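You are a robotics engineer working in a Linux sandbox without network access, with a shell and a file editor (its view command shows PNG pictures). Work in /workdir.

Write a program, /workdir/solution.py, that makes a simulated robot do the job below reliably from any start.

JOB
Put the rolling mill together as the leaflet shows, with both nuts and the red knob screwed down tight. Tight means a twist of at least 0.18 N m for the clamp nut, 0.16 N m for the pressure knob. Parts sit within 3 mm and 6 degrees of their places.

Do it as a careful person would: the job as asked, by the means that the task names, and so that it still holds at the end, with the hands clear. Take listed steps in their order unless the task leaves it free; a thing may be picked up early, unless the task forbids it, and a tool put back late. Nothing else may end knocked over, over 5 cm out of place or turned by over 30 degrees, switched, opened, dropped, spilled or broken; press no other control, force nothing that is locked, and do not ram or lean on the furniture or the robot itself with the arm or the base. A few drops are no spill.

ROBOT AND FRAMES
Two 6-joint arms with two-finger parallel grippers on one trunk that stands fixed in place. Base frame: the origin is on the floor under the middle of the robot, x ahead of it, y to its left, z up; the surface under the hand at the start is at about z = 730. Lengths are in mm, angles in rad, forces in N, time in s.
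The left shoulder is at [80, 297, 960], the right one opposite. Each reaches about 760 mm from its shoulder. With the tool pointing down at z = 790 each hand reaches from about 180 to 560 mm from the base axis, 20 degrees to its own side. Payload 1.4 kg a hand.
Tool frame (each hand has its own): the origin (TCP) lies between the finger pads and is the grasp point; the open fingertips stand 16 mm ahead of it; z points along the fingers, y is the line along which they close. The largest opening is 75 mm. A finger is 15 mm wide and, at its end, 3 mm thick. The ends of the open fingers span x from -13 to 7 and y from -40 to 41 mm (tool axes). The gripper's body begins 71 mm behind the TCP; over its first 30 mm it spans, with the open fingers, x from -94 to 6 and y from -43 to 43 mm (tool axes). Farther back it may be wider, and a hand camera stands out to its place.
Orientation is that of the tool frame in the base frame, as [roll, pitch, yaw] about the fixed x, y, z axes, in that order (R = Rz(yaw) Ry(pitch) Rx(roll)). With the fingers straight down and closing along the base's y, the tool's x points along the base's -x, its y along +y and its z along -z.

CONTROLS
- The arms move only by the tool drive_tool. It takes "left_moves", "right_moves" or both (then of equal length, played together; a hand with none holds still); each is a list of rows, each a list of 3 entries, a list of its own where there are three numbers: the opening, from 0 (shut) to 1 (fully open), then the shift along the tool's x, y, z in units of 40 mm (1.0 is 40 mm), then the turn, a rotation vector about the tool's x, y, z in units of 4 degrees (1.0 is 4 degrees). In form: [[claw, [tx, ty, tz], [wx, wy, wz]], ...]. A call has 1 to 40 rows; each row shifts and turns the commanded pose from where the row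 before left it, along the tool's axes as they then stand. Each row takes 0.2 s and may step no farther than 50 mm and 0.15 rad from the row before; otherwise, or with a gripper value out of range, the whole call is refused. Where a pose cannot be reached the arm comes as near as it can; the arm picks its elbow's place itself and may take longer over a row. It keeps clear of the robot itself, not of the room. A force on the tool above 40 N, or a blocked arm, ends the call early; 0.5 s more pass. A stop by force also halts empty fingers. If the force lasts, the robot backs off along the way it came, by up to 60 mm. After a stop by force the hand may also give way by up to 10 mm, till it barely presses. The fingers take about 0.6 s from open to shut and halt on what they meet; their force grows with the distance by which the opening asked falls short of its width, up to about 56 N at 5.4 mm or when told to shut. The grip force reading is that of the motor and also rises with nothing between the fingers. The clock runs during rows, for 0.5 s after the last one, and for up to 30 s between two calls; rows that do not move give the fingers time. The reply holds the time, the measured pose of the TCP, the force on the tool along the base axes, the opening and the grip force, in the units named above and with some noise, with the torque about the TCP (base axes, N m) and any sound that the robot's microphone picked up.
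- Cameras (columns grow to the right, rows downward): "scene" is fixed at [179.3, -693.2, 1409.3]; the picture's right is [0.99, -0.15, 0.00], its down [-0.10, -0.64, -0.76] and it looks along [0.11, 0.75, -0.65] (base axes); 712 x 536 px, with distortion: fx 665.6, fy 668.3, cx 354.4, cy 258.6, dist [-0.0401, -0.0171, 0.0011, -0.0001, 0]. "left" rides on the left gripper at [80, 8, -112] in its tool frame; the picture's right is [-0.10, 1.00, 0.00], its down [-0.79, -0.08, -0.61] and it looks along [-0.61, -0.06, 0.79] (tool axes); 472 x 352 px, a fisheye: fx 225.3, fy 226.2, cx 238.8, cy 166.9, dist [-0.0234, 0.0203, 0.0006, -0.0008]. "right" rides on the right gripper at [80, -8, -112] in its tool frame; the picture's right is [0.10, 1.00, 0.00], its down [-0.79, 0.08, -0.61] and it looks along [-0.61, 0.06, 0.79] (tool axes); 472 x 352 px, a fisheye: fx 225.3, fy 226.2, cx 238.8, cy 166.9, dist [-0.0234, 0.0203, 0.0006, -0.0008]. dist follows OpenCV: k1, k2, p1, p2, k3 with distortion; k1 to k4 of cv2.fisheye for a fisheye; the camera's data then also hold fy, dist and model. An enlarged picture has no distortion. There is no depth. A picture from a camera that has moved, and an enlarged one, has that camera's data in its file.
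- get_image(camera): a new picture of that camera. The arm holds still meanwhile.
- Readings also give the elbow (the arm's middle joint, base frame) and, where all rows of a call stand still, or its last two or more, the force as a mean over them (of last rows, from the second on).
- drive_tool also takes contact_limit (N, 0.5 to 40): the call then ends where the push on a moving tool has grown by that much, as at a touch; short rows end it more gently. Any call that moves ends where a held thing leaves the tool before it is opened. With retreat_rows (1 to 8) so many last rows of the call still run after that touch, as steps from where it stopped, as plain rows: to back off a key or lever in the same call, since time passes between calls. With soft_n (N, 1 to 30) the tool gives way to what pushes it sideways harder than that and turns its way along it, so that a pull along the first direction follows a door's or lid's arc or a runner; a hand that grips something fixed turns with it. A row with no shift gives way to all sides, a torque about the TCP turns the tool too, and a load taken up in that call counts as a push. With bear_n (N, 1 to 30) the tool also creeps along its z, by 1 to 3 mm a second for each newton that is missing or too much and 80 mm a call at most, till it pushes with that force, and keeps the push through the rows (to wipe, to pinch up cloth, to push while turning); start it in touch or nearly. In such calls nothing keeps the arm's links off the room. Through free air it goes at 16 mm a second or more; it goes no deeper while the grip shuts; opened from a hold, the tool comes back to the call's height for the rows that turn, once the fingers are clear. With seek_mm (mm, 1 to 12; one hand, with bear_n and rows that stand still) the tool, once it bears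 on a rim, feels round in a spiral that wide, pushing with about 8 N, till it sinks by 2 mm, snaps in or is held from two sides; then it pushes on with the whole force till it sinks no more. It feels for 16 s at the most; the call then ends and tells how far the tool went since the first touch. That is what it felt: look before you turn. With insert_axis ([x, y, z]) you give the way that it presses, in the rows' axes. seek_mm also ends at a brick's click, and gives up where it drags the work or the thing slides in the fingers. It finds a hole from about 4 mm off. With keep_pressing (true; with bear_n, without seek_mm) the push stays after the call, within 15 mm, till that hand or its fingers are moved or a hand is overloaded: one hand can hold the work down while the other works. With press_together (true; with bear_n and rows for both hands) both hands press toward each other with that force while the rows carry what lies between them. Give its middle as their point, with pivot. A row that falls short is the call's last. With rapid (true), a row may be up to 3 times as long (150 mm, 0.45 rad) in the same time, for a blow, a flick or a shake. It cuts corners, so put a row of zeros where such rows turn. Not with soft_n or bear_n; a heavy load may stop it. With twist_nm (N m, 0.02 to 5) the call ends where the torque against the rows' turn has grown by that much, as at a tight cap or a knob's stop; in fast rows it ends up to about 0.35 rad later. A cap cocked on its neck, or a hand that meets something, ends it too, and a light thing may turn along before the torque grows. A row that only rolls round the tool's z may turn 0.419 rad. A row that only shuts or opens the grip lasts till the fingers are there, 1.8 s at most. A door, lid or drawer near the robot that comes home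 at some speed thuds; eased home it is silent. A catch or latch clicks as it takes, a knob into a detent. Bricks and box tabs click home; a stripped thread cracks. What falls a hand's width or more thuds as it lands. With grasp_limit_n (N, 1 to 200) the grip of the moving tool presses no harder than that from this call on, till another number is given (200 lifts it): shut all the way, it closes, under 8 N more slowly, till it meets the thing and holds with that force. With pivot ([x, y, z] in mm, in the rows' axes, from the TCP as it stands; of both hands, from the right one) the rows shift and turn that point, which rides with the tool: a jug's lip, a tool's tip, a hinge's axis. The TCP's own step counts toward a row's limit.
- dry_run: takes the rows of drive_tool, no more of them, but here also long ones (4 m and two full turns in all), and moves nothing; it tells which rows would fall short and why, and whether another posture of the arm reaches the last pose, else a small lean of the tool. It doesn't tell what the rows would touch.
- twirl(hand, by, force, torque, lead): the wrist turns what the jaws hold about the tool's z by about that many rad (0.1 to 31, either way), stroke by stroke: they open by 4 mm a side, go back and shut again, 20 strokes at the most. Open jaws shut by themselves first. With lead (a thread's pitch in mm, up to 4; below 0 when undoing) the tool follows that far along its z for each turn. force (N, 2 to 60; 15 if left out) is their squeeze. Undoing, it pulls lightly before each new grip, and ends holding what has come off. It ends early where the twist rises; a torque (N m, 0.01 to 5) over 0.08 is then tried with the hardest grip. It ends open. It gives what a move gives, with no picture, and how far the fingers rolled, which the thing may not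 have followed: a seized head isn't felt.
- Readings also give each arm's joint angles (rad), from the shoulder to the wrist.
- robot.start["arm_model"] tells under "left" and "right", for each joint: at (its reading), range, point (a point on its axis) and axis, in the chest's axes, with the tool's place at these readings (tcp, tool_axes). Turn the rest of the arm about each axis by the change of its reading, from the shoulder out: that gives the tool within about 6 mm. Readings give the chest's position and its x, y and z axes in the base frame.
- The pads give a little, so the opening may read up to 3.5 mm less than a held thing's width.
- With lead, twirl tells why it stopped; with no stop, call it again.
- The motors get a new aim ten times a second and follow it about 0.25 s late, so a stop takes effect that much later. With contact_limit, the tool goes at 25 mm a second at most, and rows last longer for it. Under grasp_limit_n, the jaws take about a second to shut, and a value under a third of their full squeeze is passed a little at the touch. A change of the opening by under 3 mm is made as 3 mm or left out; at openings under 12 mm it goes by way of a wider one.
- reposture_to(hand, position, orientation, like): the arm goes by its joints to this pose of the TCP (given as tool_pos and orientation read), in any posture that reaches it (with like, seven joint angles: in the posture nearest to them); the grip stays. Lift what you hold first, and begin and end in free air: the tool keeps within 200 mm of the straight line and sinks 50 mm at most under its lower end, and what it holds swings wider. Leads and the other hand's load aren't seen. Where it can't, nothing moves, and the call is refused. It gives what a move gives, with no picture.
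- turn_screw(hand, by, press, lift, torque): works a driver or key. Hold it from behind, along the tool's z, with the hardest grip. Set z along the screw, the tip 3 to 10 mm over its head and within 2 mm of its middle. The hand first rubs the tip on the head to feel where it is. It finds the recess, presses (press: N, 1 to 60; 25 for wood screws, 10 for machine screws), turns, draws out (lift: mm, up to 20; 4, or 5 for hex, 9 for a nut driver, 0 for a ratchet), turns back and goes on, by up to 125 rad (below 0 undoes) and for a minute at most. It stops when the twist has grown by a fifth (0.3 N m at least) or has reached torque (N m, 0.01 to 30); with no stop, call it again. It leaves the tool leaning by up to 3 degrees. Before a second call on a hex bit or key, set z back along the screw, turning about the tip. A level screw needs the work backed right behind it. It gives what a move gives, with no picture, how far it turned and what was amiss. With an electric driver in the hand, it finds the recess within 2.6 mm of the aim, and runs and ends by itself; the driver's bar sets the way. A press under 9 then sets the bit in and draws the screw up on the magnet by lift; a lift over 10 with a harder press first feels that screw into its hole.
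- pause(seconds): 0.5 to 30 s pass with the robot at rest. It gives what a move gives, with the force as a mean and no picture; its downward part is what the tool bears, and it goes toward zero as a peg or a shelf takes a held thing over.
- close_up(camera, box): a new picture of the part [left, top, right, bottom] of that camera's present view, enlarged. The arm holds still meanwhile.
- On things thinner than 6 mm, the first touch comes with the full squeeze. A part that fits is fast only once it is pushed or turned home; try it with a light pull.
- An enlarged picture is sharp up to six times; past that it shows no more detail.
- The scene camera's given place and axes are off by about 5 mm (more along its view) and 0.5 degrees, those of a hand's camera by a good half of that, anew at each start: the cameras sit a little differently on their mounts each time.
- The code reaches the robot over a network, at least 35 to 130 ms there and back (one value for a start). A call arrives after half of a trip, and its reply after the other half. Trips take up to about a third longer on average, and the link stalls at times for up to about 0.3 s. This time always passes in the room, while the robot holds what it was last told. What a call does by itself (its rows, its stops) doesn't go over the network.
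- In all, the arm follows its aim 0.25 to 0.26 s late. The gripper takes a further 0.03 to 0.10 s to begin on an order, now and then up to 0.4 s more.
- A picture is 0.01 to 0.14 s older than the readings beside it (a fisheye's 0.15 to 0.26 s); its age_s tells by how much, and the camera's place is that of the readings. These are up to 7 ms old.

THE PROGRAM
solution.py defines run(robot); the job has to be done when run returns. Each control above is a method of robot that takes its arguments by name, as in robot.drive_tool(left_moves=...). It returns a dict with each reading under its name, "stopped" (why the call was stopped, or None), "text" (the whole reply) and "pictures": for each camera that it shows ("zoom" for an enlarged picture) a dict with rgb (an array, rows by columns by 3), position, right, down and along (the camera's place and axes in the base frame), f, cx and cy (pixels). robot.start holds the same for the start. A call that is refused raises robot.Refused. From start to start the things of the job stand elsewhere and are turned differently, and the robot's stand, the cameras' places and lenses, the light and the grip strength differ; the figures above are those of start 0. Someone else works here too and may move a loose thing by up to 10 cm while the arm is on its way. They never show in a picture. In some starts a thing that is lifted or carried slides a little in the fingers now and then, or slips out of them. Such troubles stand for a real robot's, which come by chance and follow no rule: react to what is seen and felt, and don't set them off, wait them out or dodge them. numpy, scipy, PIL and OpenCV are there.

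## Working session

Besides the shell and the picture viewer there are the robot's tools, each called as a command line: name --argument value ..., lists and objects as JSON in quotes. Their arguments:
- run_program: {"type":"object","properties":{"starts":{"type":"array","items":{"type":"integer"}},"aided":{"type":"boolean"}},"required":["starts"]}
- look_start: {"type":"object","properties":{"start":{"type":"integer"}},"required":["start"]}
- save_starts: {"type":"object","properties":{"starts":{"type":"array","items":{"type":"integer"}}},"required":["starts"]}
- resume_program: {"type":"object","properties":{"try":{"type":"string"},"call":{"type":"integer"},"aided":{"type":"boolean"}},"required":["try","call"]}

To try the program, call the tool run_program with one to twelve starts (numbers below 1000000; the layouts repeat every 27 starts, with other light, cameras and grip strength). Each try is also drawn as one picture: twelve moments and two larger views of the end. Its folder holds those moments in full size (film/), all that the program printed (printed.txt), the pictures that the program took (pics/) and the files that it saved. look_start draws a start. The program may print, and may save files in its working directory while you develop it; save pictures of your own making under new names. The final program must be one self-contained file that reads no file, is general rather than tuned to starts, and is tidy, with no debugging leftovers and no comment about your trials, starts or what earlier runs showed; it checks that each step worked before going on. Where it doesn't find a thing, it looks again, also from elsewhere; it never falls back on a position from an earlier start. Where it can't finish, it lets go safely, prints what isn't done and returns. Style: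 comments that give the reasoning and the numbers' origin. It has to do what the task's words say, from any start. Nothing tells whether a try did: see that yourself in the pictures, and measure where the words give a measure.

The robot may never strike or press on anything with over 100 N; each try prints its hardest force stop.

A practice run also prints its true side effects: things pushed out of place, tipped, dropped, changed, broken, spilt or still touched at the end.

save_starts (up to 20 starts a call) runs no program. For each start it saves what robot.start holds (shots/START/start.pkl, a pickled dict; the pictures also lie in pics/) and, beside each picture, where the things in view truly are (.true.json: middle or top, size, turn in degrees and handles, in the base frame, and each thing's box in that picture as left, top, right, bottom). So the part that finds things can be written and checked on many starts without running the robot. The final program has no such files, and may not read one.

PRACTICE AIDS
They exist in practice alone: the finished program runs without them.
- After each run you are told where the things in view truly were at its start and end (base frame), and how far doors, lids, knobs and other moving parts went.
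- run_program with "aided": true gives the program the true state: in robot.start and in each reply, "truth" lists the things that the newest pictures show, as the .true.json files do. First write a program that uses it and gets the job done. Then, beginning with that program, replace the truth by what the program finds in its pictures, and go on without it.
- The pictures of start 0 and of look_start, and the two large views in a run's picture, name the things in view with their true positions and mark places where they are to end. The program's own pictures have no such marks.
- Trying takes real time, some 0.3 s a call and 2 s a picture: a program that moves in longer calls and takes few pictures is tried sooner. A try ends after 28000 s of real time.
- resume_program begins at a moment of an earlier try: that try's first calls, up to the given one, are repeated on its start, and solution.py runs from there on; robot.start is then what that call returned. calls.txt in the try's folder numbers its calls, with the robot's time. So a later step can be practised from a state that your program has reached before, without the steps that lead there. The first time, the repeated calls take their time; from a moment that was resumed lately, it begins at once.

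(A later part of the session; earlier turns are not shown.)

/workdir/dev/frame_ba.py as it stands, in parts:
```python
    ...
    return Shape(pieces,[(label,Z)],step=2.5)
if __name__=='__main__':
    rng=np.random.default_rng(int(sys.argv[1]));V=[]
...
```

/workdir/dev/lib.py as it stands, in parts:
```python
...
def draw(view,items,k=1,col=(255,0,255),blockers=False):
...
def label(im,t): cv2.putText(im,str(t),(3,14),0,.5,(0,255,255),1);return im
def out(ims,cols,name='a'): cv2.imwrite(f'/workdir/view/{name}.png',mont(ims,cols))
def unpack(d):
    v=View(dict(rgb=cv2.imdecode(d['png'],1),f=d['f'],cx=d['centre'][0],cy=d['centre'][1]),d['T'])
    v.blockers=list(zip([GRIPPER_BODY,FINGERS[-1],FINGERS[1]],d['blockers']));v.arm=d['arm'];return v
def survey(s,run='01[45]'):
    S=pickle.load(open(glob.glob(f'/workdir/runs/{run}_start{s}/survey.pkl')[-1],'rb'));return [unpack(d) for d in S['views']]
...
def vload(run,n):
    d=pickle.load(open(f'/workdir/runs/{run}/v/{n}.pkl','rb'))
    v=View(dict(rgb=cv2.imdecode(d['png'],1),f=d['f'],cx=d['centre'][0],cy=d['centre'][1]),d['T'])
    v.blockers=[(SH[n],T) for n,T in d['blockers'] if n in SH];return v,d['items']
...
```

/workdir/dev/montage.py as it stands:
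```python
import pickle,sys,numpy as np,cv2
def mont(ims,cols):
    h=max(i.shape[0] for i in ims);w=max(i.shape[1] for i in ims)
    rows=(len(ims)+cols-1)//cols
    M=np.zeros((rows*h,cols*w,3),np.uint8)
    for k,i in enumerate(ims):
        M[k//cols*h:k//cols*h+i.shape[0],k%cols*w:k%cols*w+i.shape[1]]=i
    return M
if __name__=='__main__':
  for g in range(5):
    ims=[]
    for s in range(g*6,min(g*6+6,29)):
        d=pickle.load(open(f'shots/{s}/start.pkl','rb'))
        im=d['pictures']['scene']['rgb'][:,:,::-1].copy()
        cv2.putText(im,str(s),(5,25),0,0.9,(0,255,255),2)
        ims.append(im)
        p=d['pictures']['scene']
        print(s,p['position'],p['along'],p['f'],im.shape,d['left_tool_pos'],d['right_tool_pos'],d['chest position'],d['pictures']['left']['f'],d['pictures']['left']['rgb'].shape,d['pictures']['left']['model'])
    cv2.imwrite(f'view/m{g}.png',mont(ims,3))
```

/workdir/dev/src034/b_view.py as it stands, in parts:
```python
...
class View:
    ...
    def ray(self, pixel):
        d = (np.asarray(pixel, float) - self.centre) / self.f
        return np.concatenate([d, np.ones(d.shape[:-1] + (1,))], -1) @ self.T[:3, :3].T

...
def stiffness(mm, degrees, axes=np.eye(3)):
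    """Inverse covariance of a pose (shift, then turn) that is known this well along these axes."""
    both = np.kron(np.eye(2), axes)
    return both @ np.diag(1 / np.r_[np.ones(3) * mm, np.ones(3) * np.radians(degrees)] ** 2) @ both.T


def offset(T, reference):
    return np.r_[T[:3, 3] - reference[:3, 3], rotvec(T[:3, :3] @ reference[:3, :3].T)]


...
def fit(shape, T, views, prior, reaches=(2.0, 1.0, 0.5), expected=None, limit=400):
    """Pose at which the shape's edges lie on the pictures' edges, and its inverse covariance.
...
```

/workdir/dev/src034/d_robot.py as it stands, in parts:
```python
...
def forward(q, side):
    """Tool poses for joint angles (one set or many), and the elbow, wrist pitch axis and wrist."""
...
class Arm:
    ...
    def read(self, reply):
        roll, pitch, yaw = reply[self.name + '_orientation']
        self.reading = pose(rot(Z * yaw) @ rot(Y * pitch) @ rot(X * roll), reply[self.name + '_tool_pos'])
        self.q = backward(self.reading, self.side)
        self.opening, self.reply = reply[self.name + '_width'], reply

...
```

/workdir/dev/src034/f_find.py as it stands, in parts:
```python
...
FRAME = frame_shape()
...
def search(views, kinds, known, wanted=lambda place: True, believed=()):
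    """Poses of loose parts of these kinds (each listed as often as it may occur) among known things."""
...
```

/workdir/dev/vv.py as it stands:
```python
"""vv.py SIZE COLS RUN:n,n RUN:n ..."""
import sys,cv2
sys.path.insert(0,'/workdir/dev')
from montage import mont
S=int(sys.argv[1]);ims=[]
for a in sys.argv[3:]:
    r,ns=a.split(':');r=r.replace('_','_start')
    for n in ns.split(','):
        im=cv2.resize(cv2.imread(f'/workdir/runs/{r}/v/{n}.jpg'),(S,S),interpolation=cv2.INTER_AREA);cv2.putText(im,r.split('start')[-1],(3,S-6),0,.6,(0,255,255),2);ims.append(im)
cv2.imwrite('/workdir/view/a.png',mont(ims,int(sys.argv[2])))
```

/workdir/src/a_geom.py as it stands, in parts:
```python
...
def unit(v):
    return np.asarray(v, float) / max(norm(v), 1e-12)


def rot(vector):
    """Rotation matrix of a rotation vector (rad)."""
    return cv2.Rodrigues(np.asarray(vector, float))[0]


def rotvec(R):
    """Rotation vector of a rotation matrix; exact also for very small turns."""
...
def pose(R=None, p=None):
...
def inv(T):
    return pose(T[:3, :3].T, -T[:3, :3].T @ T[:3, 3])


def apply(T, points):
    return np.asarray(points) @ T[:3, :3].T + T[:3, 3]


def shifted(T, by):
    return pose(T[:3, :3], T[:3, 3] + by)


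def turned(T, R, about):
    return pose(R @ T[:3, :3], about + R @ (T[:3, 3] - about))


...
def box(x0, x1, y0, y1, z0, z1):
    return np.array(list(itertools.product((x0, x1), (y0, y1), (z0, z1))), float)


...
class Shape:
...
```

View /workdir/view/a.png

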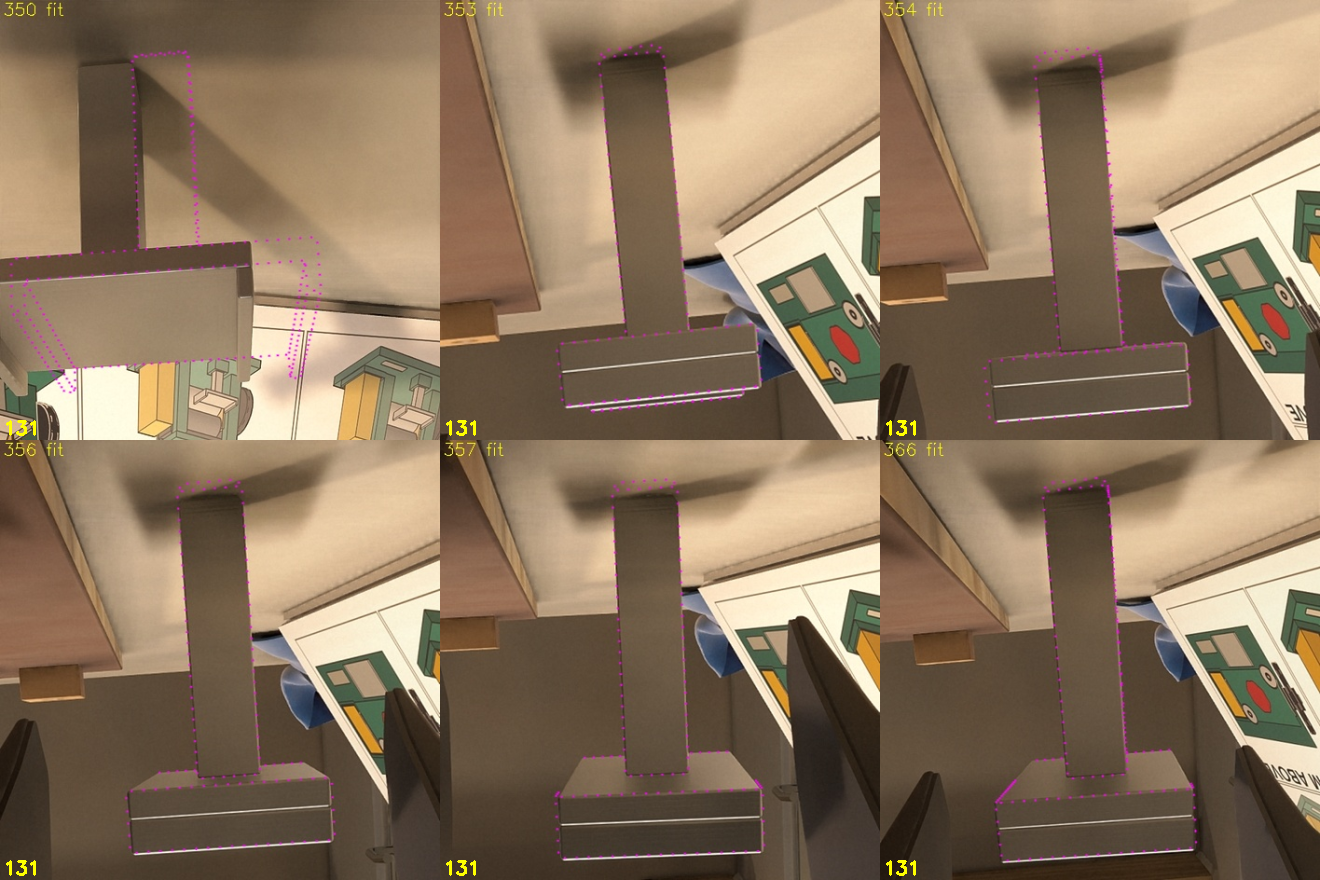

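```bash
cd /workdir && cat dev/st.py | head -30; cat > /tmp/m.py <<'E'
exec(open('/workdir/dev/lib.py').read())
import re
for d in sorted(glob.glob('runs/03[234]_start*')):
    C=[np.array(re.search(r'\[(.*)\]',l)[1].split(),float) for l in open(d+'/log.txt') if ' cal ' in l]
    S=pickle.load(open(d+'/state0.pkl','rb'))
    print(d[5:],len(C),[round(np.sqrt(np.mean([c[:3]@c[:3] for c in C[a:b]])),1) for a,b in((4,8),(-4,None))])
print(type(S),S.keys() if isinstance(S,dict) else len(S)); print({k:type(v) for k,v in S['arms'][0].items()})
E
OMP_NUM_THREADS=1 python /tmp/m.py | sed 's/np.float64//g' | paste - - -
```

```text
import sys
sys.path.insert(0,'/workdir/dev')
from lib import *
import types
def tell(m): return 'hand' if m is None else '%s tilt%.0f z%s x%s w%.0f+%.0f s%d @%s'%(m.arm.name[0],np.degrees(np.arccos(-m.tool[2,2])),np.round(m.tool[:3,2],1),np.round(m.tool[:3,0],1),m.width,m.opening-m.width,m.slide,m.tool[:3,3].round())
def truth_state(s):
    start=pickle.load(open(f'/workdir/shots/{s}/start.pkl','rb'));shop=Fitter(types.SimpleNamespace(start=start,Refused=RuntimeError));K={k.name:k for k in KIT};T={}
    for f in glob.glob(f'/workdir/shots/{s}/pics/*.true.json'):
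        d=json.load(open(f))
        for t in d if isinstance(d,list) else d.get('things',d): T[(t['name'],tuple(t['centre']))]=t
    o=np.array([t['centre'] for t in T.values() if t['name']=='bridge plate'][0])*[1,1,0]+[35,247,739]
    for a in shop.arms:
        a.base=a.usual_base=pose(p=-o);a.q=np.array([0.25*a.side,-0.35,1.35,1.35,0,0]);a.aim=a.reading=forward(a.q,a.side)[0]
    for t in T.values():
        k=K[t['name']];c=np.array(t['centre'])-o;h=t['foot_top_z'][1]-t['foot_top_z'][0];bb=box(*np.c_[k.shape.low,k.shape.high].ravel())
        Rs=[rot_z(a)@rot_x(t['tilt'])@rot_z(-a) for a in range(0,360,15)];R=rot_z(t['yaw']+90)@min(Rs,key=lambda R:round(abs(np.ptp(bb@R[2])-h)))
        U=pose(R,c-R@k.shape.middle);low=apply(U,k.shape.hull)[:,2].min();g=0 if abs(low)<2 else -9 if abs(low+9)<2 else low
        shop.parts.append(Part(k,shifted(U,(g-low)*Z)))
    shop.scenery=[(TABLE,HERE),(MAT,HERE),(WALL,HERE),(FRAME,HERE),(LEAFLET,pose(p=(275,-10,-9)))]
    return shop,leaflet_steps()
def state(run,k):
    if run.isdigit(): return truth_state(int(run))
    S=pickle.load(open(f'/workdir/runs/{run}/state{k}.pkl','rb'));start=pickle.load(open('/workdir/shots/0/start.pkl','rb'))
    shop=Fitter(types.SimpleNamespace(start=start,Refused=RuntimeError));seats=leaflet_steps()
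    for a,d in zip(shop.arms,S['arms']): a.__dict__.update(d);a.base=a.usual_base
    shop.scenery=[(TABLE,HERE),(MAT,HERE),(WALL,HERE),(FRAME,HERE),(LEAFLET,S['leaflet'])];shop.hunches=S['hunches'];K={k.name:k for k in KIT}
    for n,T,sure,k in S['parts']:
        p=Part(K[n],T,sure);shop.parts.append(p)
        if k is not None: p.seat=seats[k];seats[k].part=p
    return shop,seats
032_start30 16 [(3.9), (2.3)]	032_start31 16 [(2.6), (2.5)]	032_start38 16 [(3.1), (2.6)]
032_start51 16 [(1.6), (3.0)]	032_start53 16 [(3.2), (2.0)]	032_start68 16 [(1.6), (3.1)]
032_start69 16 [(2.0), (5.0)]	032_start76 16 [(3.5), (2.4)]	033_start104 16 [(7.6), (2.1)]
033_start86 16 [(4.6), (3.1)]	033_start87 16 [(1.8), (1.5)]	033_start89 16 [(2.8), (2.4)]
033_start90 16 [(2.8), (4.6)]	033_start91 16 [(5.3), (2.0)]	033_start97 16 [(4.0), (1.9)]
033_start98 16 [(4.8), (2.1)]	034_start108 16 [(1.6), (2.5)]	034_start110 16 [(4.2), (3.0)]
034_start121 16 [(3.8), (3.2)]	034_start127 16 [(5.0), (2.7)]	034_start128 16 [(3.3), (3.1)]
034_start129 16 [(1.6), (2.3)]	034_start131 16 [(2.5), (8.8)]	034_start133 16 [(3.8), (2.8)]
<class 'dict'> dict_keys(['arms', 'leaflet', 'hunches', 'step', 'parts'])	{'name': <class 'str'>, 'side': <class 'int'>, 'reading': <class 'numpy.ndarray'>, 'q': <class 'numpy.ndarray'>, 'opening': <class 'float'>, 'aim': <class 'numpy.ndarray'>, 'aim_known': <class 'bool'>, 'given_mount': <class 'numpy.ndarray'>, 'base': <class 'numpy.ndarray'>, 'offsets': <class 'numpy.ndarray'>, 'mount': <class 'numpy.ndarray'>, 'asked_opening': <class 'float'>, 'sag': <class 'numpy.ndarray'>, 'way_out': <class 'list'>, 'usual_base': <class 'numpy.ndarray'>, 'rough_base': <class 'numpy.ndarray'>, 'sightings': <class 'list'>, 'solution': <class 'numpy.ndarray'>}	
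```

```bash
cd /workdir && sed -n 1,62p src/d_robot.py | grep -v '^$'; cat > /tmp/m.py <<'E'
exec(open('/workdir/dev/lib.py').read())
for run in ('034_start131','033_start104','034_start127','033_start91','034_start129'):
    for a in pickle.load(open(f'runs/{run}/state0.pkl','rb'))['arms']:
        q=np.array([s[0] for s in a['sightings']]);C=a['usual_base']@forward(q+a['offsets'],a['side'])[0]@a['mount'];E=np.array([offset(c,s[1]) for c,s in zip(C,a['sightings'])])
        m=offset(a['mount'],a['given_mount']);m[3:]*=57.3
        print(run[9:],a['name'][0],'rms',np.sqrt((E[:,:3]**2).sum(1).mean()).round(1),(57.3*np.sqrt((E[:,3:]**2).sum(1).mean())).round(2),'mount',m.round(1),'off',(a['offsets']*1000).round(),'base',inv(a['usual_base'])[:3,3].round(),np.degrees(rotvec(a['usual_base'][:3,:3])).round(1))
E
OMP_NUM_THREADS=1 python /tmp/m.py | sed 's/  */ /g; s/\[ /[/g'
```

```text
# ----------------------------------------------------------------------------------------------
# The arms.  Joints are [yaw, shoulder, elbow, wrist pitch, wrist swing, roll]; lengths and limits
# are those of robot.start["arm_model"].
# ----------------------------------------------------------------------------------------------
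LIMITS = np.array([[-2.0, -1.536, 0.35, -1.536, -1.536, -2.059], [2.0, 2.059, 3.054, 1.536, 1.536, 2.059]])
UPPER_ARM, FOREARM, FOREARM_BEND, WRIST_LINK = 264.0, math.hypot(245, 60), math.atan2(60, 245), 74.1
WRIST_TO_TCP = np.array([44, 0, 166.3])
DOWN = np.diag([-1.0, 1.0, -1.0])
FULL_OPENING = 75.0
# How far each moving joint trails its command (rad), measured by driving it to and fro.
FRICTION = np.array([7.5, 21.5, 16.5, 11.5, 11, 12]) * 1e-3
# The middle of that band lies this far from the command when the hand is empty.
EMPTY_SAG = np.array([0, -1.5, -3.5, 0, 0, 0]) * 1e-3
# Newton metres that bend each joint by a radian: they give the sag under a load.
SPRING = np.array([80, 80, 80, 10, 10, 10])
# The beam that both arms stand on, and the pole behind it, in the base frame.
BENCH = Shape([box(-80, 162, -442, 442, 798, 862), box(-80, 0, -40, 40, 862, 2000)], step=900)
def turns_about(axis, angle):
    R = np.zeros(np.shape(angle) + (3, 3))
    i, j = (axis + 1) % 3, (axis + 2) % 3
    R[..., axis, axis] = 1
    R[..., i, i] = R[..., j, j] = np.cos(angle)
    R[..., j, i], R[..., i, j] = np.sin(angle), -np.sin(angle)
    return R
def forward(q, side):
    """Tool poses for joint angles (one set or many), and the elbow, wrist pitch axis and wrist."""
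    yaw, shoulder, elbow, pitch, sway, roll = np.moveaxis(np.asarray(q), -1, 0)
    fore, tilt = shoulder + elbow - FOREARM_BEND, shoulder + elbow + pitch - np.pi
    out = np.cumsum([20 + UPPER_ARM * np.sin(shoulder), FOREARM * np.sin(fore), -WRIST_LINK * np.sin(tilt)], 0)
    up = np.cumsum([960 + UPPER_ARM * np.cos(shoulder), FOREARM * np.cos(fore), -WRIST_LINK * np.cos(tilt)], 0)
    places = np.stack([60 + out * np.cos(yaw), 300 * side + out * np.sin(yaw), up], -1)
    T = np.zeros(np.shape(yaw) + (4, 4))
    T[..., :3, :3] = turns_about(2, yaw) @ turns_about(1, tilt) @ turns_about(0, sway) @ turns_about(2, roll) @ DOWN
    T[..., :3, 3], T[..., 3, 3] = places[2] + T[..., :3, :3] @ WRIST_TO_TCP, 1
    return T, places
def backward(T, side):
    """Joint angles, elbow up, for tool poses (one or many); where the arm is too short, the elbow is past its limit."""
    wrist = T[..., :3, 3] - T[..., :3, :3] @ WRIST_TO_TCP - [60, 300 * side, 960]
    yaw = np.arctan2(wrist[..., 1], wrist[..., 0])
    M = turns_about(2, -yaw) @ T[..., :3, :3] @ DOWN
    tilt = np.arctan2(M[..., 0, 2], M[..., 2, 2])
    out = np.hypot(wrist[..., 0], wrist[..., 1]) - 20 + WRIST_LINK * np.sin(tilt)
    up = wrist[..., 2] + WRIST_LINK * np.cos(tilt)
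    bend = np.arccos(np.clip((out ** 2 + up ** 2 - UPPER_ARM ** 2 - FOREARM ** 2) / (2 * UPPER_ARM * FOREARM), -1, 1))
    shoulder = np.arctan2(out, up) - np.arctan2(FOREARM * np.sin(bend), UPPER_ARM + FOREARM * np.cos(bend))
    pitch = (tilt - shoulder - bend - FOREARM_BEND) % (2 * np.pi) - np.pi
    return np.stack([yaw, shoulder, bend + FOREARM_BEND, pitch, -np.arcsin(np.clip(M[..., 1, 2], -1, 1)),
                     np.arctan2(M[..., 1, 0], M[..., 1, 1])], -1)
def joint_room(q):
    """Least distance (rad) of any joint from its limits."""
    return np.minimum(q - LIMITS[0], LIMITS[1] - q).min(-1)
131 l rms 1.6 0.38 mount [-0.6 -3.8 -0.2 0.3 0.5 -0.3] off [-0. -1. 6. 48. 38. -13.] base [440. 40. 742.] [0.4 -0.3 -0.3]
131 r rms 4.2 0.77 mount [4.9 1.6 1. -0.6 -0.3 0.8] off [0. 10. -2. -33. 37. 55.] base [456. 43. 731.] [-0. -0.8 -0.9]
104 l rms 4.6 0.86 mount [1. -0.8 1. 0.7 -0.2 -0.5] off [-0. -0. 2. 55. 35. -22.] base [443. 38. 737.] [0.3 -0.4 -0.2]
104 r rms 1.7 0.39 mount [0.4 3.3 0.4 0.2 0. 0.3] off [0. 2. 5. -40. 34. 43.] base [454. 39. 737.] [-0.1 -0.8 -0.6]
127 l rms 2.2 0.58 mount [0.1 -2.4 -1.2 0.1 0.4 -0.1] off [1. 9. -8. 41. -18. -59.] base [390. 132. 741.] [0.4 -0.9 0.2]
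127 r rms 1.2 0.43 mount [3.4 2. 3.5 0.1 0.1 0.1] off [1. 7. 10. 50. -56. -95.] base [394. 129. 736.] [0.2 -0.5 1.1]
91 l rms 1.5 0.54 mount [1.6 -0.7 -2.6 -0.1 0.4 -0.4] off [-1. 12. 0. -11. 21. -8.] base [450. 187. 734.] [0.2 -1.3 -0.4]
91 r rms 1.5 0.3 mount [4. 2.1 0.7 -0.3 0.4 0.3] off [-0. 10. 6. 35. 5. -27.] base [440. 185. 736.] [-0. -0.9 0.1]
129 l rms 1.3 0.33 mount [1.1 -2.4 0.2 -0. -0. -0.3] off [-1. -1. 5. -29. 10. 12.] base [406. 84. 738.] [0.1 -0.5 -0.2]
129 r rms 1.6 0.46 mount [-3.3 -2.6 1.4 0.1 0.3 -0.2] off [0. 3. 5. -81. 15. 51.] base [418. 86. 735.] [0. -0.5 -0.1]
```

```bash
cd /workdir && grep -B3 "not where it was" runs/034_start133/log.txt | grep -v "inspect \|^--" | sed 's/  */ /g; s/\[ /[/g' | cut -c1-150 | head -40
```

```text
c91 found [-26. 362. 1.] 41.58 [('short bearing block', array([-25., 365., 1.]), array([0., -0., 1.]))] 358
c91 route short bearing block l tilt31 x[0.1 -0.8 -0.5] w24+22 s0 @[-25. 361. 12.] > l tilt30 x[-0.9 0. -0.5] w24+16 s12 @[-4. -44. 61.]
c93 fit #19 0.07 315.66 [-0. -1.1 1.2 1.1 -0.8 0.3]
c93 SETBACK the short bearing block is not where it was
c208 route short bearing block l tilt15 x[-1. 0.1 0.2] w24+22 s0 @[-164. 121. 22.] > l tilt30 x[-0.2 0.8 0.5] w24+22 s0 @[-121. -12. 24.]
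c210 fit #56 0.54 390.55 [0.4 0.8 0.8 -0. -0.7 0.1]
c212 fit #57 0.06 359.65 [0.1 1.2 -0.1 0.7 2.1 -0.6]
c212 SETBACK the short bearing block is not where it was
c217 route short bearing block l tilt12 x[-0.9 0.3 0.2] w24+22 s0 @[-160. 121. 23.] > l tilt26 x[0. 0.9 0.4] w24+22 s0 @[-119. -14. 23.]
c219 fit #60 0.45 412.06 [0. 1.3 1.3 0.2 -0.5 -0. ]
c221 fit #61 0.06 393.55 [0.1 -0.2 -0.1 0. -0.1 -0.6]
c221 SETBACK the short bearing block is not where it was
c226 route short bearing block l tilt15 x[-1. 0.1 0.3] w24+22 s0 @[-161. 122. 22.] > l tilt31 x[-0.2 0.8 0.5] w24+22 s0 @[-119. -13. 23.]
c228 fit #64 0.62 392.20 [-0.4 0.5 0.9 0.3 0.3 -0.1]
c230 fit #65 0.20 365.44 [0.5 0.3 -0.9 -0.2 0.3 -0.5]
c230 SETBACK the short bearing block is not where it was
c235 found [-170. 126. 7.] 41.58 [('short bearing block', array([-170., 126., 6.]), array([-0.2, -0.1, 1. ]))] 935
c235 route short bearing block l tilt18 x[-0.9 0.5 0.2] w24+14 s0 @[-160. 119. 21.] > l tilt28 x[0.2 0.9 0.5] w24+22 s0 @[-112. 115. 21.]
c237 fit #68 0.34 390.84 [0.9 1.2 0.4 0.4 -0.7 0.4]
c237 SETBACK the short bearing block is not where it was
c245 fit #72 0.76 384.35 [1. -0.2 -0.6 -0.2 -1.3 0.1]
c245 near [1.3 0.5 0.2]
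c247 fit #73 0.05 227.81 [-4.7 5.1 -0.9 -0.2 0.2 1.5]
c247 SETBACK the short bearing block is not where it was
c252 found [-170. 126. 5.] 41.58 [('short bearing block', array([-170., 125., 6.]), array([-0.2, -0.1, 1. ]))] 1025
c252 route short bearing block l tilt13 x[-1. 0.1 0.2] w24+22 s0 @[-162. 122. 22.] > l tilt26 x[-0.2 0.9 0.4] w24+22 s0 @[-119. -13. 23.]
c254 fit #76 0.11 356.60 [0.6 0.7 -0.9 -0.4 0.2 1.7]
c254 SETBACK the short bearing block is not where it was
c258 found [-170. 125. 6.] 41.58 [('short bearing block', array([-170., 125., 6.]), array([-0.2, -0.1, 1. ]))] 1065
c258 route short bearing block l tilt18 x[-1. -0. 0.2] w24+22 s0 @[-169. 126. 22.] > l tilt30 x[-0.3 0.8 0.4] w24+22 s0 @[-117. -5. 25.]
c260 fit #79 0.06 397.01 [0.2 0.1 1.1 -0.3 -0.5 1.3]
c260 SETBACK the short bearing block is not where it was
c268 fit #83 0.77 425.33 [-0.2 -0.4 -0.3 0.2 -0.1 0.2]
c268 near [3.5 0.8 1.6]
c270 fit #84 0.21 402.04 [0.5 0.3 -0.8 0.2 0.3 0.3]
c270 SETBACK the short bearing block is not where it was
```

```bash
cd /workdir && OMP_NUM_THREADS=1 python dev/vv.py 330 4 034_133:56,57,65,68,73,76,79,84
```

```text
(no output)
```

View /workdir/view/a.png

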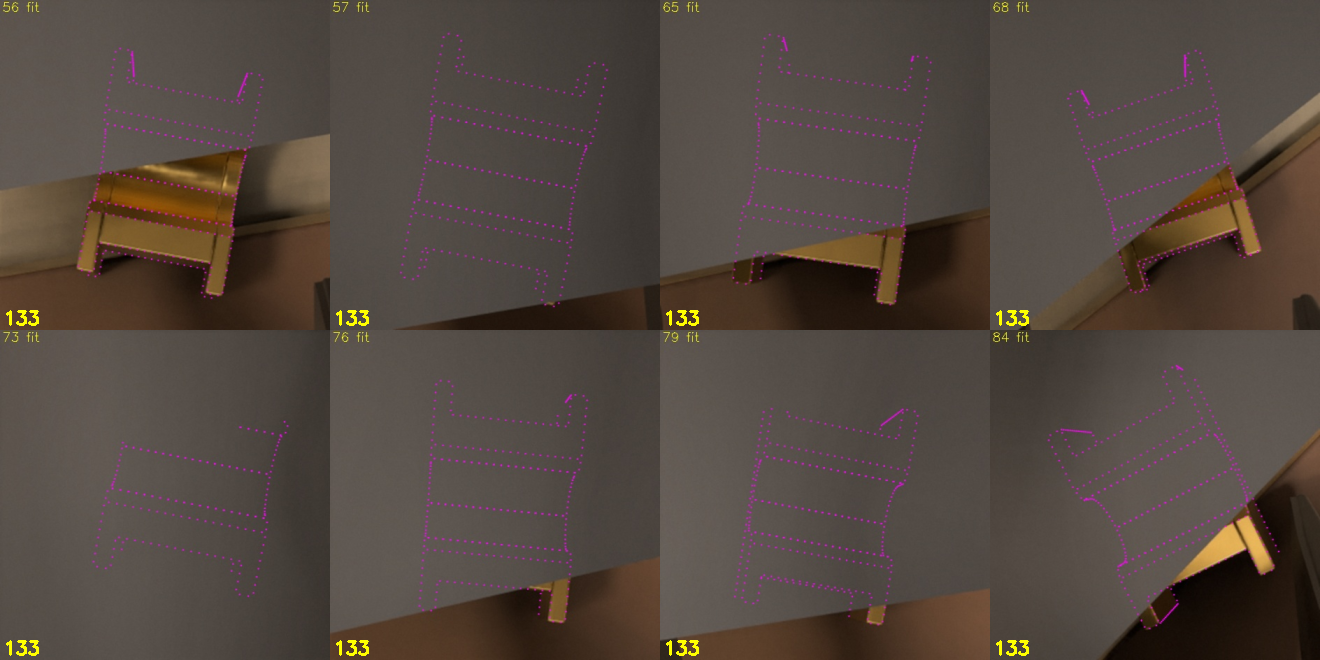

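```bash
cd /workdir && cat > /tmp/m.py <<'E'
exec(open('/workdir/dev/lib.py').read())
run='034_start133';B=pickle.load(open(f'runs/{run}/state1.pkl','rb'))['arms'][0]['usual_base']
pts={56:[(2,189),(328,134)],57:[(70,329),(328,286)],65:[(2,275),(328,210)],68:[(36,328),(328,89)],76:[(2,306),(328,228)],79:[(2,305),(328,253)],84:[(75,329),(328,95)]}
A=[];b=[]
for n,P in pts.items():
    v,items=vload(run,n);e=apply(inv(B),v.T[:3,3])
    for p in P:
        d=inv(B)[:3,:3]@v.ray(np.array(p)*v.size/330);nrm=unit(np.array([d[2],-d[0]]));A.append(nrm);b.append(nrm@e[[0,2]])
        print(n,e.round(),'x at z=862',(e+d*(862-e[2])/d[2])[:2].round(1))
print(np.linalg.lstsq(np.array(A),np.array(b),rcond=None)[:2])
E
OMP_NUM_THREADS=1 python /tmp/m.py; grep -n "BENCH" src/*.py | cut -c1-150
```

```text
56 [167. 253. 934.] x at z=862 [176.4 244.5]
56 [167. 253. 934.] x at z=862 [176.3 265.8]
57 [158. 256. 910.] x at z=862 [175.4 251.6]
57 [158. 256. 910.] x at z=862 [175.4 263.9]
65 [164. 260. 911.] x at z=862 [175.8 251.4]
65 [164. 260. 911.] x at z=862 [176.  266.7]
68 [162. 250. 931.] x at z=862 [176.4 240. ]
68 [162. 250. 931.] x at z=862 [175.8 265.7]
76 [156. 246. 931.] x at z=862 [175.7 238.8]
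76 [156. 246. 931.] x at z=862 [175.5 260.3]
79 [153. 230. 929.] x at z=862 [175.1 229.2]
79 [153. 230. 929.] x at z=862 [175.  251.2]
84 [171. 281. 881.] x at z=862 [175.2 273.1]
84 [171. 281. 881.] x at z=862 [175.8 281.6]
(array([176.99, 857.04]), array([1.02]))
src/d_robot.py:20:BENCH = Shape([box(-80, 162, -442, 442, 798, 862), box(-80, 0, -40, 40, 862, 2000)], step=900)
src/d_robot.py:156:        return (np.minimum(cdist(centres, spine).min(1) - 65, BENCH.distance(centres) - 8) - radii).min()
src/g_shop.py:104:        things += [(BENCH, arm.base), *extra]
src/g_shop.py:151:        blockers = [thing for thing in self.things([part]) if thing[0] not in (TABLE, MAT)] + [(BENCH, arm.base)]
src/h_work.py:154:        view.blockers += [(FRAME, HERE), (BENCH, arm.base)]
src/h_work.py:202:        view.blockers.append((BENCH, arm.base))
```

```bash
cd /workdir && cat > /tmp/m.py <<'E'
exec(open('/workdir/dev/lib.py').read())
ims=[]
for run in ('034_start133','034_start129'):
    S=pickle.load(open(f'runs/{run}/survey.pkl','rb'));A=pickle.load(open(f'runs/{run}/state0.pkl','rb'))['arms']
    V=[unpack(d) for d in S['views']]
    for k in (0,5,6,9,14,15):
        if k<len(V):
            v=V[k];B=A[k>8]['usual_base']
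            ims.append(label(cv2.resize(draw(v,[(Shape([box(-80,162,-442,442,798,862)],step=2),B),(Shape([box(-80,177,-442,442,798,860)],step=2),B,(0,255,0))],k=.5),(330,330)),f'{run[9:]} {k} {apply(inv(B),v.T[:3,3]).round()}'))
out(ims,4)
E
OMP_NUM_THREADS=1 python /tmp/m.py
```

```text
(no output)
```

View /workdir/view/a.png

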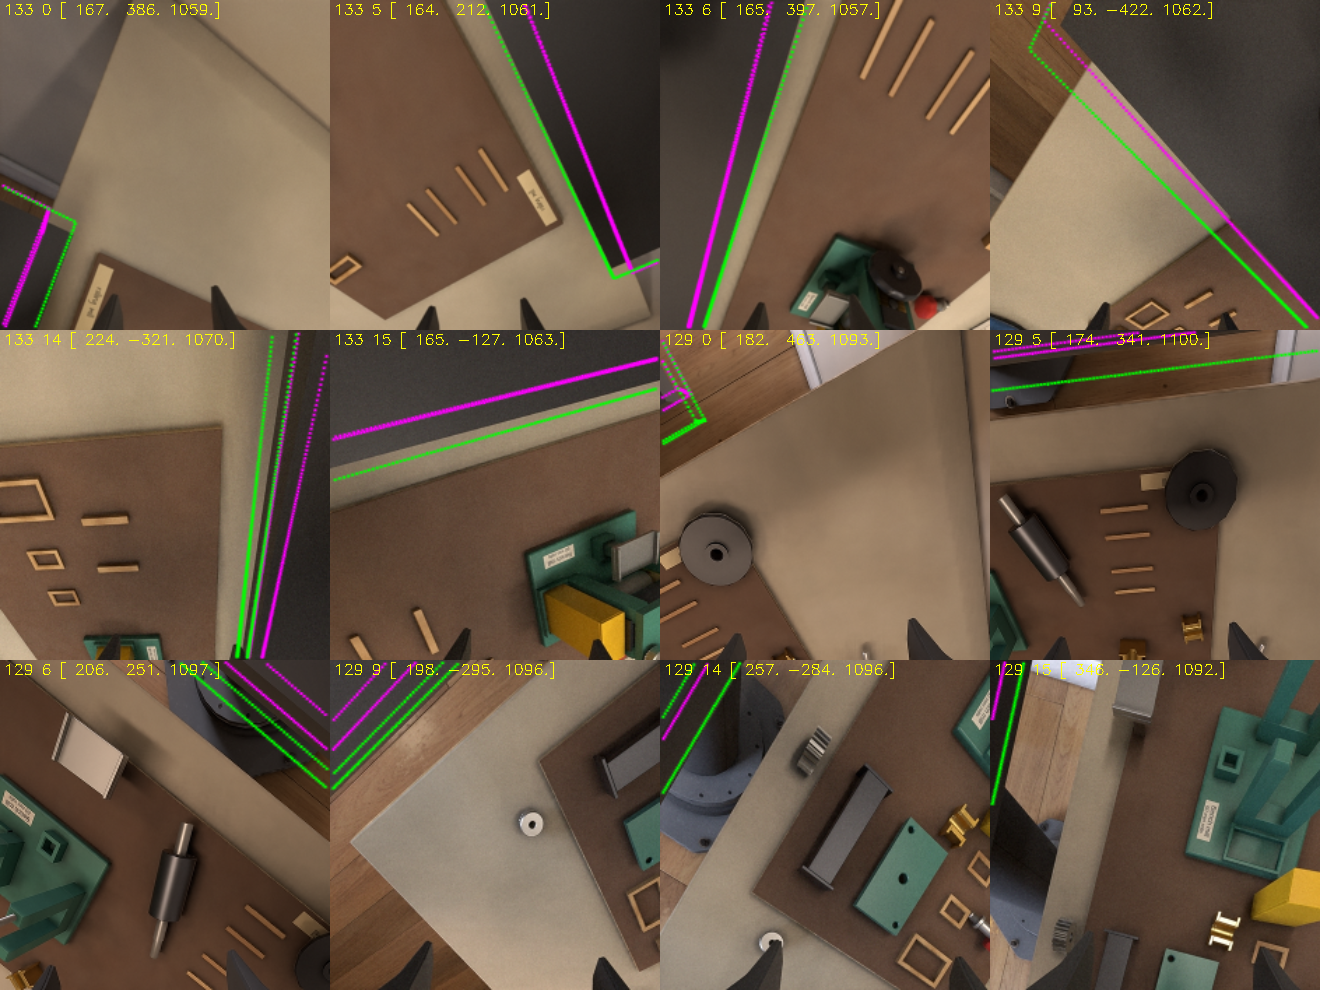

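View /workdir/start0/pics/000_scene.png

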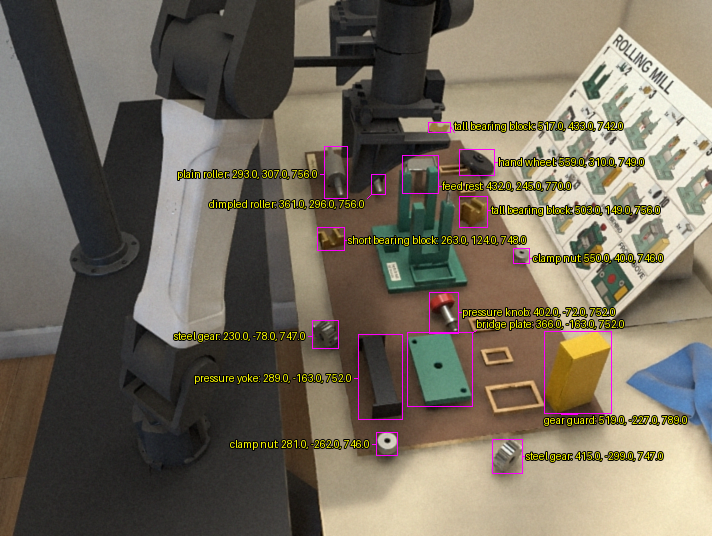

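```bash
cd /workdir && cat > dev/calset.py <<'E'
exec(open('/workdir/dev/lib.py').read())
import re
D=[]
for d in sorted(glob.glob('runs/03[234]_start*')):
    s=int(d.split('start')[1]);T={}
    for f in glob.glob(f'/workdir/shots/{s%27}/pics/*.true.json'):
        j=json.load(open(f))
        for t in j if isinstance(j,list) else j.get('things',j): T[t['name']]=t
    o=np.array(T['bridge plate']['centre'])*[1,1,0]+[35,247,739] if 'bridge plate' in T else None
    ns=[int(l.split()[2][1:]) for l in open(d+'/log.txt') if ' cal ' in l]
    for k,a in enumerate(pickle.load(open(d+'/state0.pkl','rb'))['arms']):
        seen=[]
        for n in ns[8*k:8*k+8]:
            v,items=vload(d[5:],n);F=fit(FRAME,items[0][1],[v],stiffness(30,8),(2,1,1,0.5,0.5),limit=600)[0];seen.append(inv(F)@v.T)
        D.append(dict(s=s,side=a['side'],q=np.array([x[0] for x in a['sightings']]),seen=seen,old=[x[1] for x in a['sightings']],mount=a['mount'],given=a['given_mount'],o=o,rough=a['rough_base'],base=a['usual_base']))
pickle.dump(D,open('/tmp/cal.pkl','wb'))
print(' '.join(f"{d['s']}:{(inv(d['base'])[:3,3]-d['o']).round()}" for d in D if d['o'] is not None))
E
OMP_NUM_THREADS=1 python dev/calset.py | sed 's/  */ /g; s/\[ /[/g; s/\.//g'
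```

```text
30:[-7 -5 -4] 30:[-5 5 -3] 31:[5 -1 -2] 31:[0 -4 -2] 38:[11 2 -4] 38:[-4 1 -2] 51:[7 -0 -2] 51:[-18 1 3] 53:[2 -5 0] 53:[3 6 -1] 68:[11 -2 1] 68:[6 4 -6] 69:[-8 2 -2] 69:[20 -6 -4] 76:[7 -8 1] 76:[18 -2 0] 104:[-8 4 -2] 104:[3 5 -2] 86:[18 -7 0] 86:[8 -0 -4] 87:[6 0 2] 87:[-17 -0 1] 89:[-17 -2 1] 89:[-10 0 0] 90:[-5 -1 -2] 90:[11 -0 -4] 91:[-1 3 -5] 91:[-11 1 -3] 97:[2 4 -1] 97:[-11 3 -0] 98:[-1 1 -2] 98:[-7 1 -3] 108:[-7 2 -2] 108:[-23 7 1] 110:[-4 -4 1] 110:[-2 -2 -4] 121:[-8 -8 -3] 121:[-18 8 2] 127:[-11 -2 2] 127:[-7 -5 -3] 128:[-18 2 1] 128:[-6 3 -4] 129:[5 -0 -1] 129:[17 2 -4] 131:[-11 6 3] 131:[5 9 -8] 133:[14 0 -3] 133:[9 -4 -4]
```

```bash
cd /workdir && cat > dev/calfit.py <<'E'
exec(open('/workdir/dev/lib.py').read())
D=pickle.load(open('/tmp/cal.pkl','rb'))
def model(d,x,q):
    base=shifted(turned(d['rough'],rot(x[9:12]),np.zeros(3)),x[6:9]);T=forward(q+x[:6],d['side'])[0]
    T=T@pose(rot(x[15:18]),x[12:15])
    T[...,:3,:3]=rot(x[18:21])@T[...,:3,:3]
    return base,base@T@d['mount']
def run(sig,key='seen',loo=False):
    R=[];XS=[]
    for d in D:
        d['rough']=pose(p=-d['o']+[8,-8,2])
        def solve(idx):
            def mis(y):
                C=model(d,y*sig,d['q'][idx])[1];return np.r_[(np.array([offset(a,d[key][i]) for a,i in zip(C,idx)])/np.repeat([1,.0044],3)).ravel(),y]
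            return least_squares(mis,np.zeros(21),loss='soft_l1',f_scale=2,max_nfev=25).x*sig
        x=solve(list(range(8-2*loo)));B,C=model(d,x,d['q']);E=np.array([offset(a,b) for a,b in zip(C,d[key])])[-2*loo:]
        R.append([np.sqrt((E[:,:3]**2).sum(1).mean()),57.3*np.sqrt((E[:,3:]**2).sum(1).mean()),*(inv(B)[:3,3]-d['o'])]);XS.append(x)
    R=np.array(R);print('rms',np.sqrt((R**2).mean(0)),'max',abs(R).max(0));return np.array(XS),R
J=[.01,.02,.02,.04,.04,.05];Bs=[30,30,5,.008,.008,.08];z=[1e-9]*3
if __name__=='__main__':
  for name,sig in (('now',J+Bs+z*3),('tool rot',J+Bs+z+[.05]*3+z),('tool 6',J+Bs+[6]*3+[.05]*3+z),('world rot',J+Bs+z+z+[.05]*3),('all',J+Bs+[6]*3+[.05]*6)):
    print(name,end=' ');X_,R=run(np.array(sig));print('    ',(np.sqrt((X_**2).mean(0))*np.where(np.array(sig)<1,1000,1)).round(1))
E
OMP_NUM_THREADS=1 python dev/calfit.py
```

```text
now rms [ 1.46  0.4  10.64  4.29  2.74] max [ 4.4   0.9  21.74  9.77  7.67]
     [ 0.6  5.3  7.2 41.6 24.  39.1 13.1  8.2  3.4  6.8  7.8  7.   0.   0.   0.   0.   0.   0.   0.   0.   0. ]
tool rot rms [ 1.46  0.23 10.66  4.26  2.71] max [ 4.37  0.33 22.03  9.84  7.64]
     [ 0.6  5.2  7.4 41.4 23.9 38.  13.1  8.2  3.1  6.5  8.   6.8  0.   0.   0.   3.4  4.2  8.   0.   0.   0. ]
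tool 6 rms [ 1.12  0.22 10.55  4.32  2.3 ] max [ 4.04  0.32 21.8  10.02  6.31]
     [ 0.6  5.1  7.8 41.1 23.9 21.1 13.   8.1  2.3  6.4  8.1  6.8  0.8  0.8  1.5  3.4  4.8 18.3  0.   0.   0. ]
world rot rms [ 1.4   0.39 10.6   4.14  2.7 ] max [ 4.36  0.9  21.42  8.8   7.99]
     [ 0.6  5.1  7.4 41.5 24.2 39.  13.4  8.   3.5  5.8  4.7  7.1  0.   0.   0.   0.   0.   0.   5.8  8.2  4.3]
all rms [ 1.09  0.21 10.51  4.19  1.82] max [ 3.98  0.29 21.42  9.49  5.04]
     [ 0.6  4.5  8.1 41.  24.1 21.1 13.3  8.   2.   4.7  3.7  7.4  0.8  0.8  1.6  3.4  4.9 18.4  5.7  7.8  4.1]
```

```bash
cd /workdir && cat > /tmp/m.py <<'E'
exec(open('/workdir/dev/calfit.py').read().split('if __name__')[0])
for sig in (J+Bs+z*3,J+Bs+[2]*3+[.005,.005,.02]+z):
    X_,R=run(np.array(sig));side=np.array([d['side'] for d in D])
    for cols in ([3,4,5],[1,2,3,4,5]):
        A=np.c_[X_[:,cols],np.ones(len(D))];c=np.linalg.lstsq(A,R[:,2:],rcond=None)[0];print(c.T.round(1),(R[:,2:]-A@c).std(0),abs(R[:,2:]-A@c).max(0))
    print([ (d['s'],d['side'],round(r,1)) for d,r in zip(D,R[:,0].tolist()) if r>1.7])
    run(np.array(sig),loo=True)
for d,x in zip(D,X_):
    if (d['s'],d['side']) in((131,-1),(104,1)):
        E=np.array([offset(a,b) for a,b in zip(model(d,x,d['q'])[1],d['seen'])]);E[:,3:]*=57.3;print(np.c_[d['q'],E].round(1))
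E
OMP_NUM_THREADS=1 python /tmp/m.py
```

```text
rms [ 1.46  0.4  10.64  4.29  2.74] max [ 4.4   0.9  21.74  9.77  7.67]
[[-244.9  -31.6  -12.3   -1.4]
 [  -1.7  159.   -33.3    0.6]
 [  35.4  -18.1   13.5    0.3]] [2.94 2.17 2.36] [7.53 5.17 6.29]
[[-181.1 -273.9 -237.9  -29.7  -13.4   -0.1]
 [  97.7  -33.3   -0.7  157.5  -32.5    0.7]
 [-371.1 -189.8   39.8  -13.3   10.8    1.3]] [2.56 2.08 1.51] [6.02 4.26 4.71]
[(69, -1, 4.4), (104, 1, 4.0), (86, 1, 1.8), (131, -1, 3.2)]
rms [ 1.68  0.47 10.67  4.24  2.56] max [ 4.09  1.   21.74  9.34  7.8 ]
rms [ 1.13  0.22 10.58  4.3   2.32] max [ 4.09  0.32 21.81  9.88  6.05]
[[-247.1  -39.1  -16.1   -1.6]
 [   2.3  156.8  -37.2    0.7]
 [  28.7   -6.8   15.9   -0.6]] [2.79 2.21 1.85] [7.75 3.76 4.78]
[[-216.7 -262.7 -238.   -34.6  -17.2    0.1]
 [ 149.7   30.3   -0.1  156.7  -35.8    0.3]
 [-314.9 -197.5   37.2   -3.8   13.5    0.8]] [2.39 2.1  1.07] [6.05 3.6  2.32]
[(69, -1, 4.1), (86, 1, 1.7)]
rms [ 1.56  0.29 10.63  4.29  2.08] max [ 3.73  0.63 21.92  9.74  5.72]
[[-1.1  0.4  1.6  1.   0.5 -1.4  0.3 -0.2  0.3  0.1  0.1 -0.2]
 [ 0.   0.4  1.9  0.7 -0.8  1.8 -1.   0.4  0.1  0.   0.   0.1]
 [-0.2  0.7  1.1  1.4 -0.7 -1.6 -1.4 -2.1  0.1 -0.1  0.1 -0.3]
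 [-1.  -0.4  2.5  0.4  0.6  1.8 -0.6 -0.9 -0.3 -0.1 -0.2  0. ]
 [-0.7  0.7  1.   1.3  0.3  1.7  0.8  0.4 -0.4  0.1 -0.1  0.1]
 [-0.5 -0.6  2.6  0.3 -0.2 -1.4  0.3  1.1 -0.1  0.  -0.2 -0. ]
 [-0.5  0.2  1.7  0.7 -0.2  0.2  0.6  0.3 -0.1 -0.   0.1  0.1]
 [-0.4 -0.6  2.6  0.3 -0.2  1.8  0.7  0.3  0.6 -0.1  0.   0. ]]
[[ 1.1  0.3  1.5  1.  -0.4  1.4  0.4 -0.6  0.3  0.1 -0.   0.2]
 [-0.1  0.4  2.   0.8  1.  -1.6 -0.2 -1.   0.2 -0.   0.2 -0.2]
 [ 0.7  0.6  1.   1.4 -0.1 -1.7 -0.3  0.4 -0.6 -0.   0.1  0.1]
 [ 0.7 -0.7  2.8  0.1 -0.  -1.6  0.3  0.5 -0.3 -0.  -0.1  0.1]
 [ 0.2 -0.3  2.4  0.4  0.6  1.9  0.1 -0.3  0.2 -0.1 -0.1 -0.1]
 [ 0.3  0.6  1.2  1.3  0.7  1.4 -1.1  1.7  0.1 -0.   0.1  0.2]
 [ 1.1  0.1  1.9  0.6 -0.6 -1.2  0.3  0.3  0.4  0.2 -0.1 -0.1]
 [ 0.5  0.2  1.8  0.7  0.3 -0.5  0.4 -0.7 -0.4  0.1 -0.  -0.1]]
```

```bash
cd /workdir && cat > /tmp/m.py <<'E'
exec(open('/workdir/dev/calfit.py').read().split('if __name__')[0])
X_,R=run(np.array(J+Bs+[3]*3+[.01,.01,.04]+z))
for d,x,r in zip(D,X_,R):
    if abs(x[17])>0.015 or abs(x[12:15]).max()>2.2 or r[0]>1.5: print(d['s'],d['side'],round(r[0],1),(x[3:6]*1000).round(),x[12:15].round(1),(x[15:18]*1000).round())
    if d['s']==69 and d['side']<0:
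        E=np.array([offset(a,b) for a,b in zip(model(d,x,d['q'])[1],d['seen'])]);E[:,3:]*=57.3;print(np.c_[d['q'],E].round(1))
for q0 in ([0.134,0.033,1.808,1.295,0,0.129],[0,0.1,1.7,1.34,0,0],[0,0.3,1.5,1.34,0,0]):
    q0=np.array(q0);E=np.array([r[2:]-(forward(q0+x[:6],1)[0]-forward(q0,1)[0])[:3,3] for x,r in zip(X_,R)]);print(E.mean(0),E.std(0))
E
OMP_NUM_THREADS=1 python /tmp/m.py
```

```text
rms [ 1.12  0.22 10.56  4.31  2.31] max [ 4.06  0.32 21.8   9.96  6.19]
30 -1 0.5 [-10.  34.  40.] [-0.3 -0.7  1.1] [  0.  -4. -19.]
38 1 1.2 [-44.  40.  41.] [ 0.2 -0.9  0.4] [ -0.  -5. -18.]
51 -1 1.1 [67.  4. 24.] [ 0.4 -0.7  2.3] [  0.   1. -10.]
68 1 1.0 [-52. -17. -11.] [-0.1  0.   2.7] [ 4. -1.  7.]
68 -1 0.6 [-39.   2. -44.] [0.  0.7 1.7] [ 0. -2. 21.]
69 1 0.8 [ 16.  -3. -48.] [0.1 0.8 1.2] [ 2. -3. 23.]
69 -1 4.1 [-60. -48. -15.] [-1.1  0.8 -0.9] [ 1. -6.  3.]
[[ 1.2  0.7  1.2  0.8 -0.5  1.3 -0.7 -0.2 -0.   0.1  0.1 -0.1]
 [ 0.4  1.2  0.5  1.3  0.8 -1.8 -9.1  1.7  4.6  0.1 -0.3  0.3]
 [ 0.6  0.1  2.3 -0.1  0.4 -1.3  0.8 -0.6 -0.8 -0.1 -0.   0.2]
 [ 1.   0.7  1.   1.  -0.4 -1.5  0.3  0.9  0.1 -0.1  0.  -0.2]
 [ 0.4  0.8  0.9  1.2  0.7  1.5  1.5 -1.7 -0.9 -0.   0.2  0.1]
 [ 0.6  0.   2.4 -0.1  0.4  1.9 -0.9  0.4  0.1 -0.2 -0.   0. ]
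 [ 0.7  0.5  1.5  0.5  0.2  0.2 -0.5  1.3 -0.2 -0.   0.  -0.1]
 [ 0.6  0.5  1.4  0.6  0.3 -1.7  2.9 -2.2 -0.3  0.   0.3 -0.1]]
104 1 1.2 [ 46.  36. -18.] [ 2.9  1.1 -5.7] [-14.   7.   3.]
86 1 1.7 [-75.  -7.  55.] [-0.4 -1.  -0.6] [ -3.  -8. -24.]
87 -1 0.8 [33. 16. 67.] [ 0.2 -1.   1.4] [  1.  -2. -30.]
98 1 0.8 [ -9.  -1. -46.] [-0.4  0.6 -0.4] [ -2. -11.  23.]
127 1 1.2 [ 41. -19. -41.] [-0.2  0.5  0.5] [ 1. -6. 22.]
127 -1 0.5 [ 44. -56. -66.] [-0.2  1.3  1.2] [ 3. -4. 27.]
129 -1 0.9 [-80.  16.  35.] [-0.3 -0.6 -1. ] [  1.  -5. -17.]
131 -1 1.0 [-42.  36.  40.] [ 2.3 -1.4 -4.8] [ 13.   4. -14.]
[-0.27  0.59  0.44] [2.78 2.64 1.26]
[-0.41  0.58  0.46] [2.85 2.18 1.24]
[-0.4   0.56  0.53] [2.83 2.17 1.18]
```

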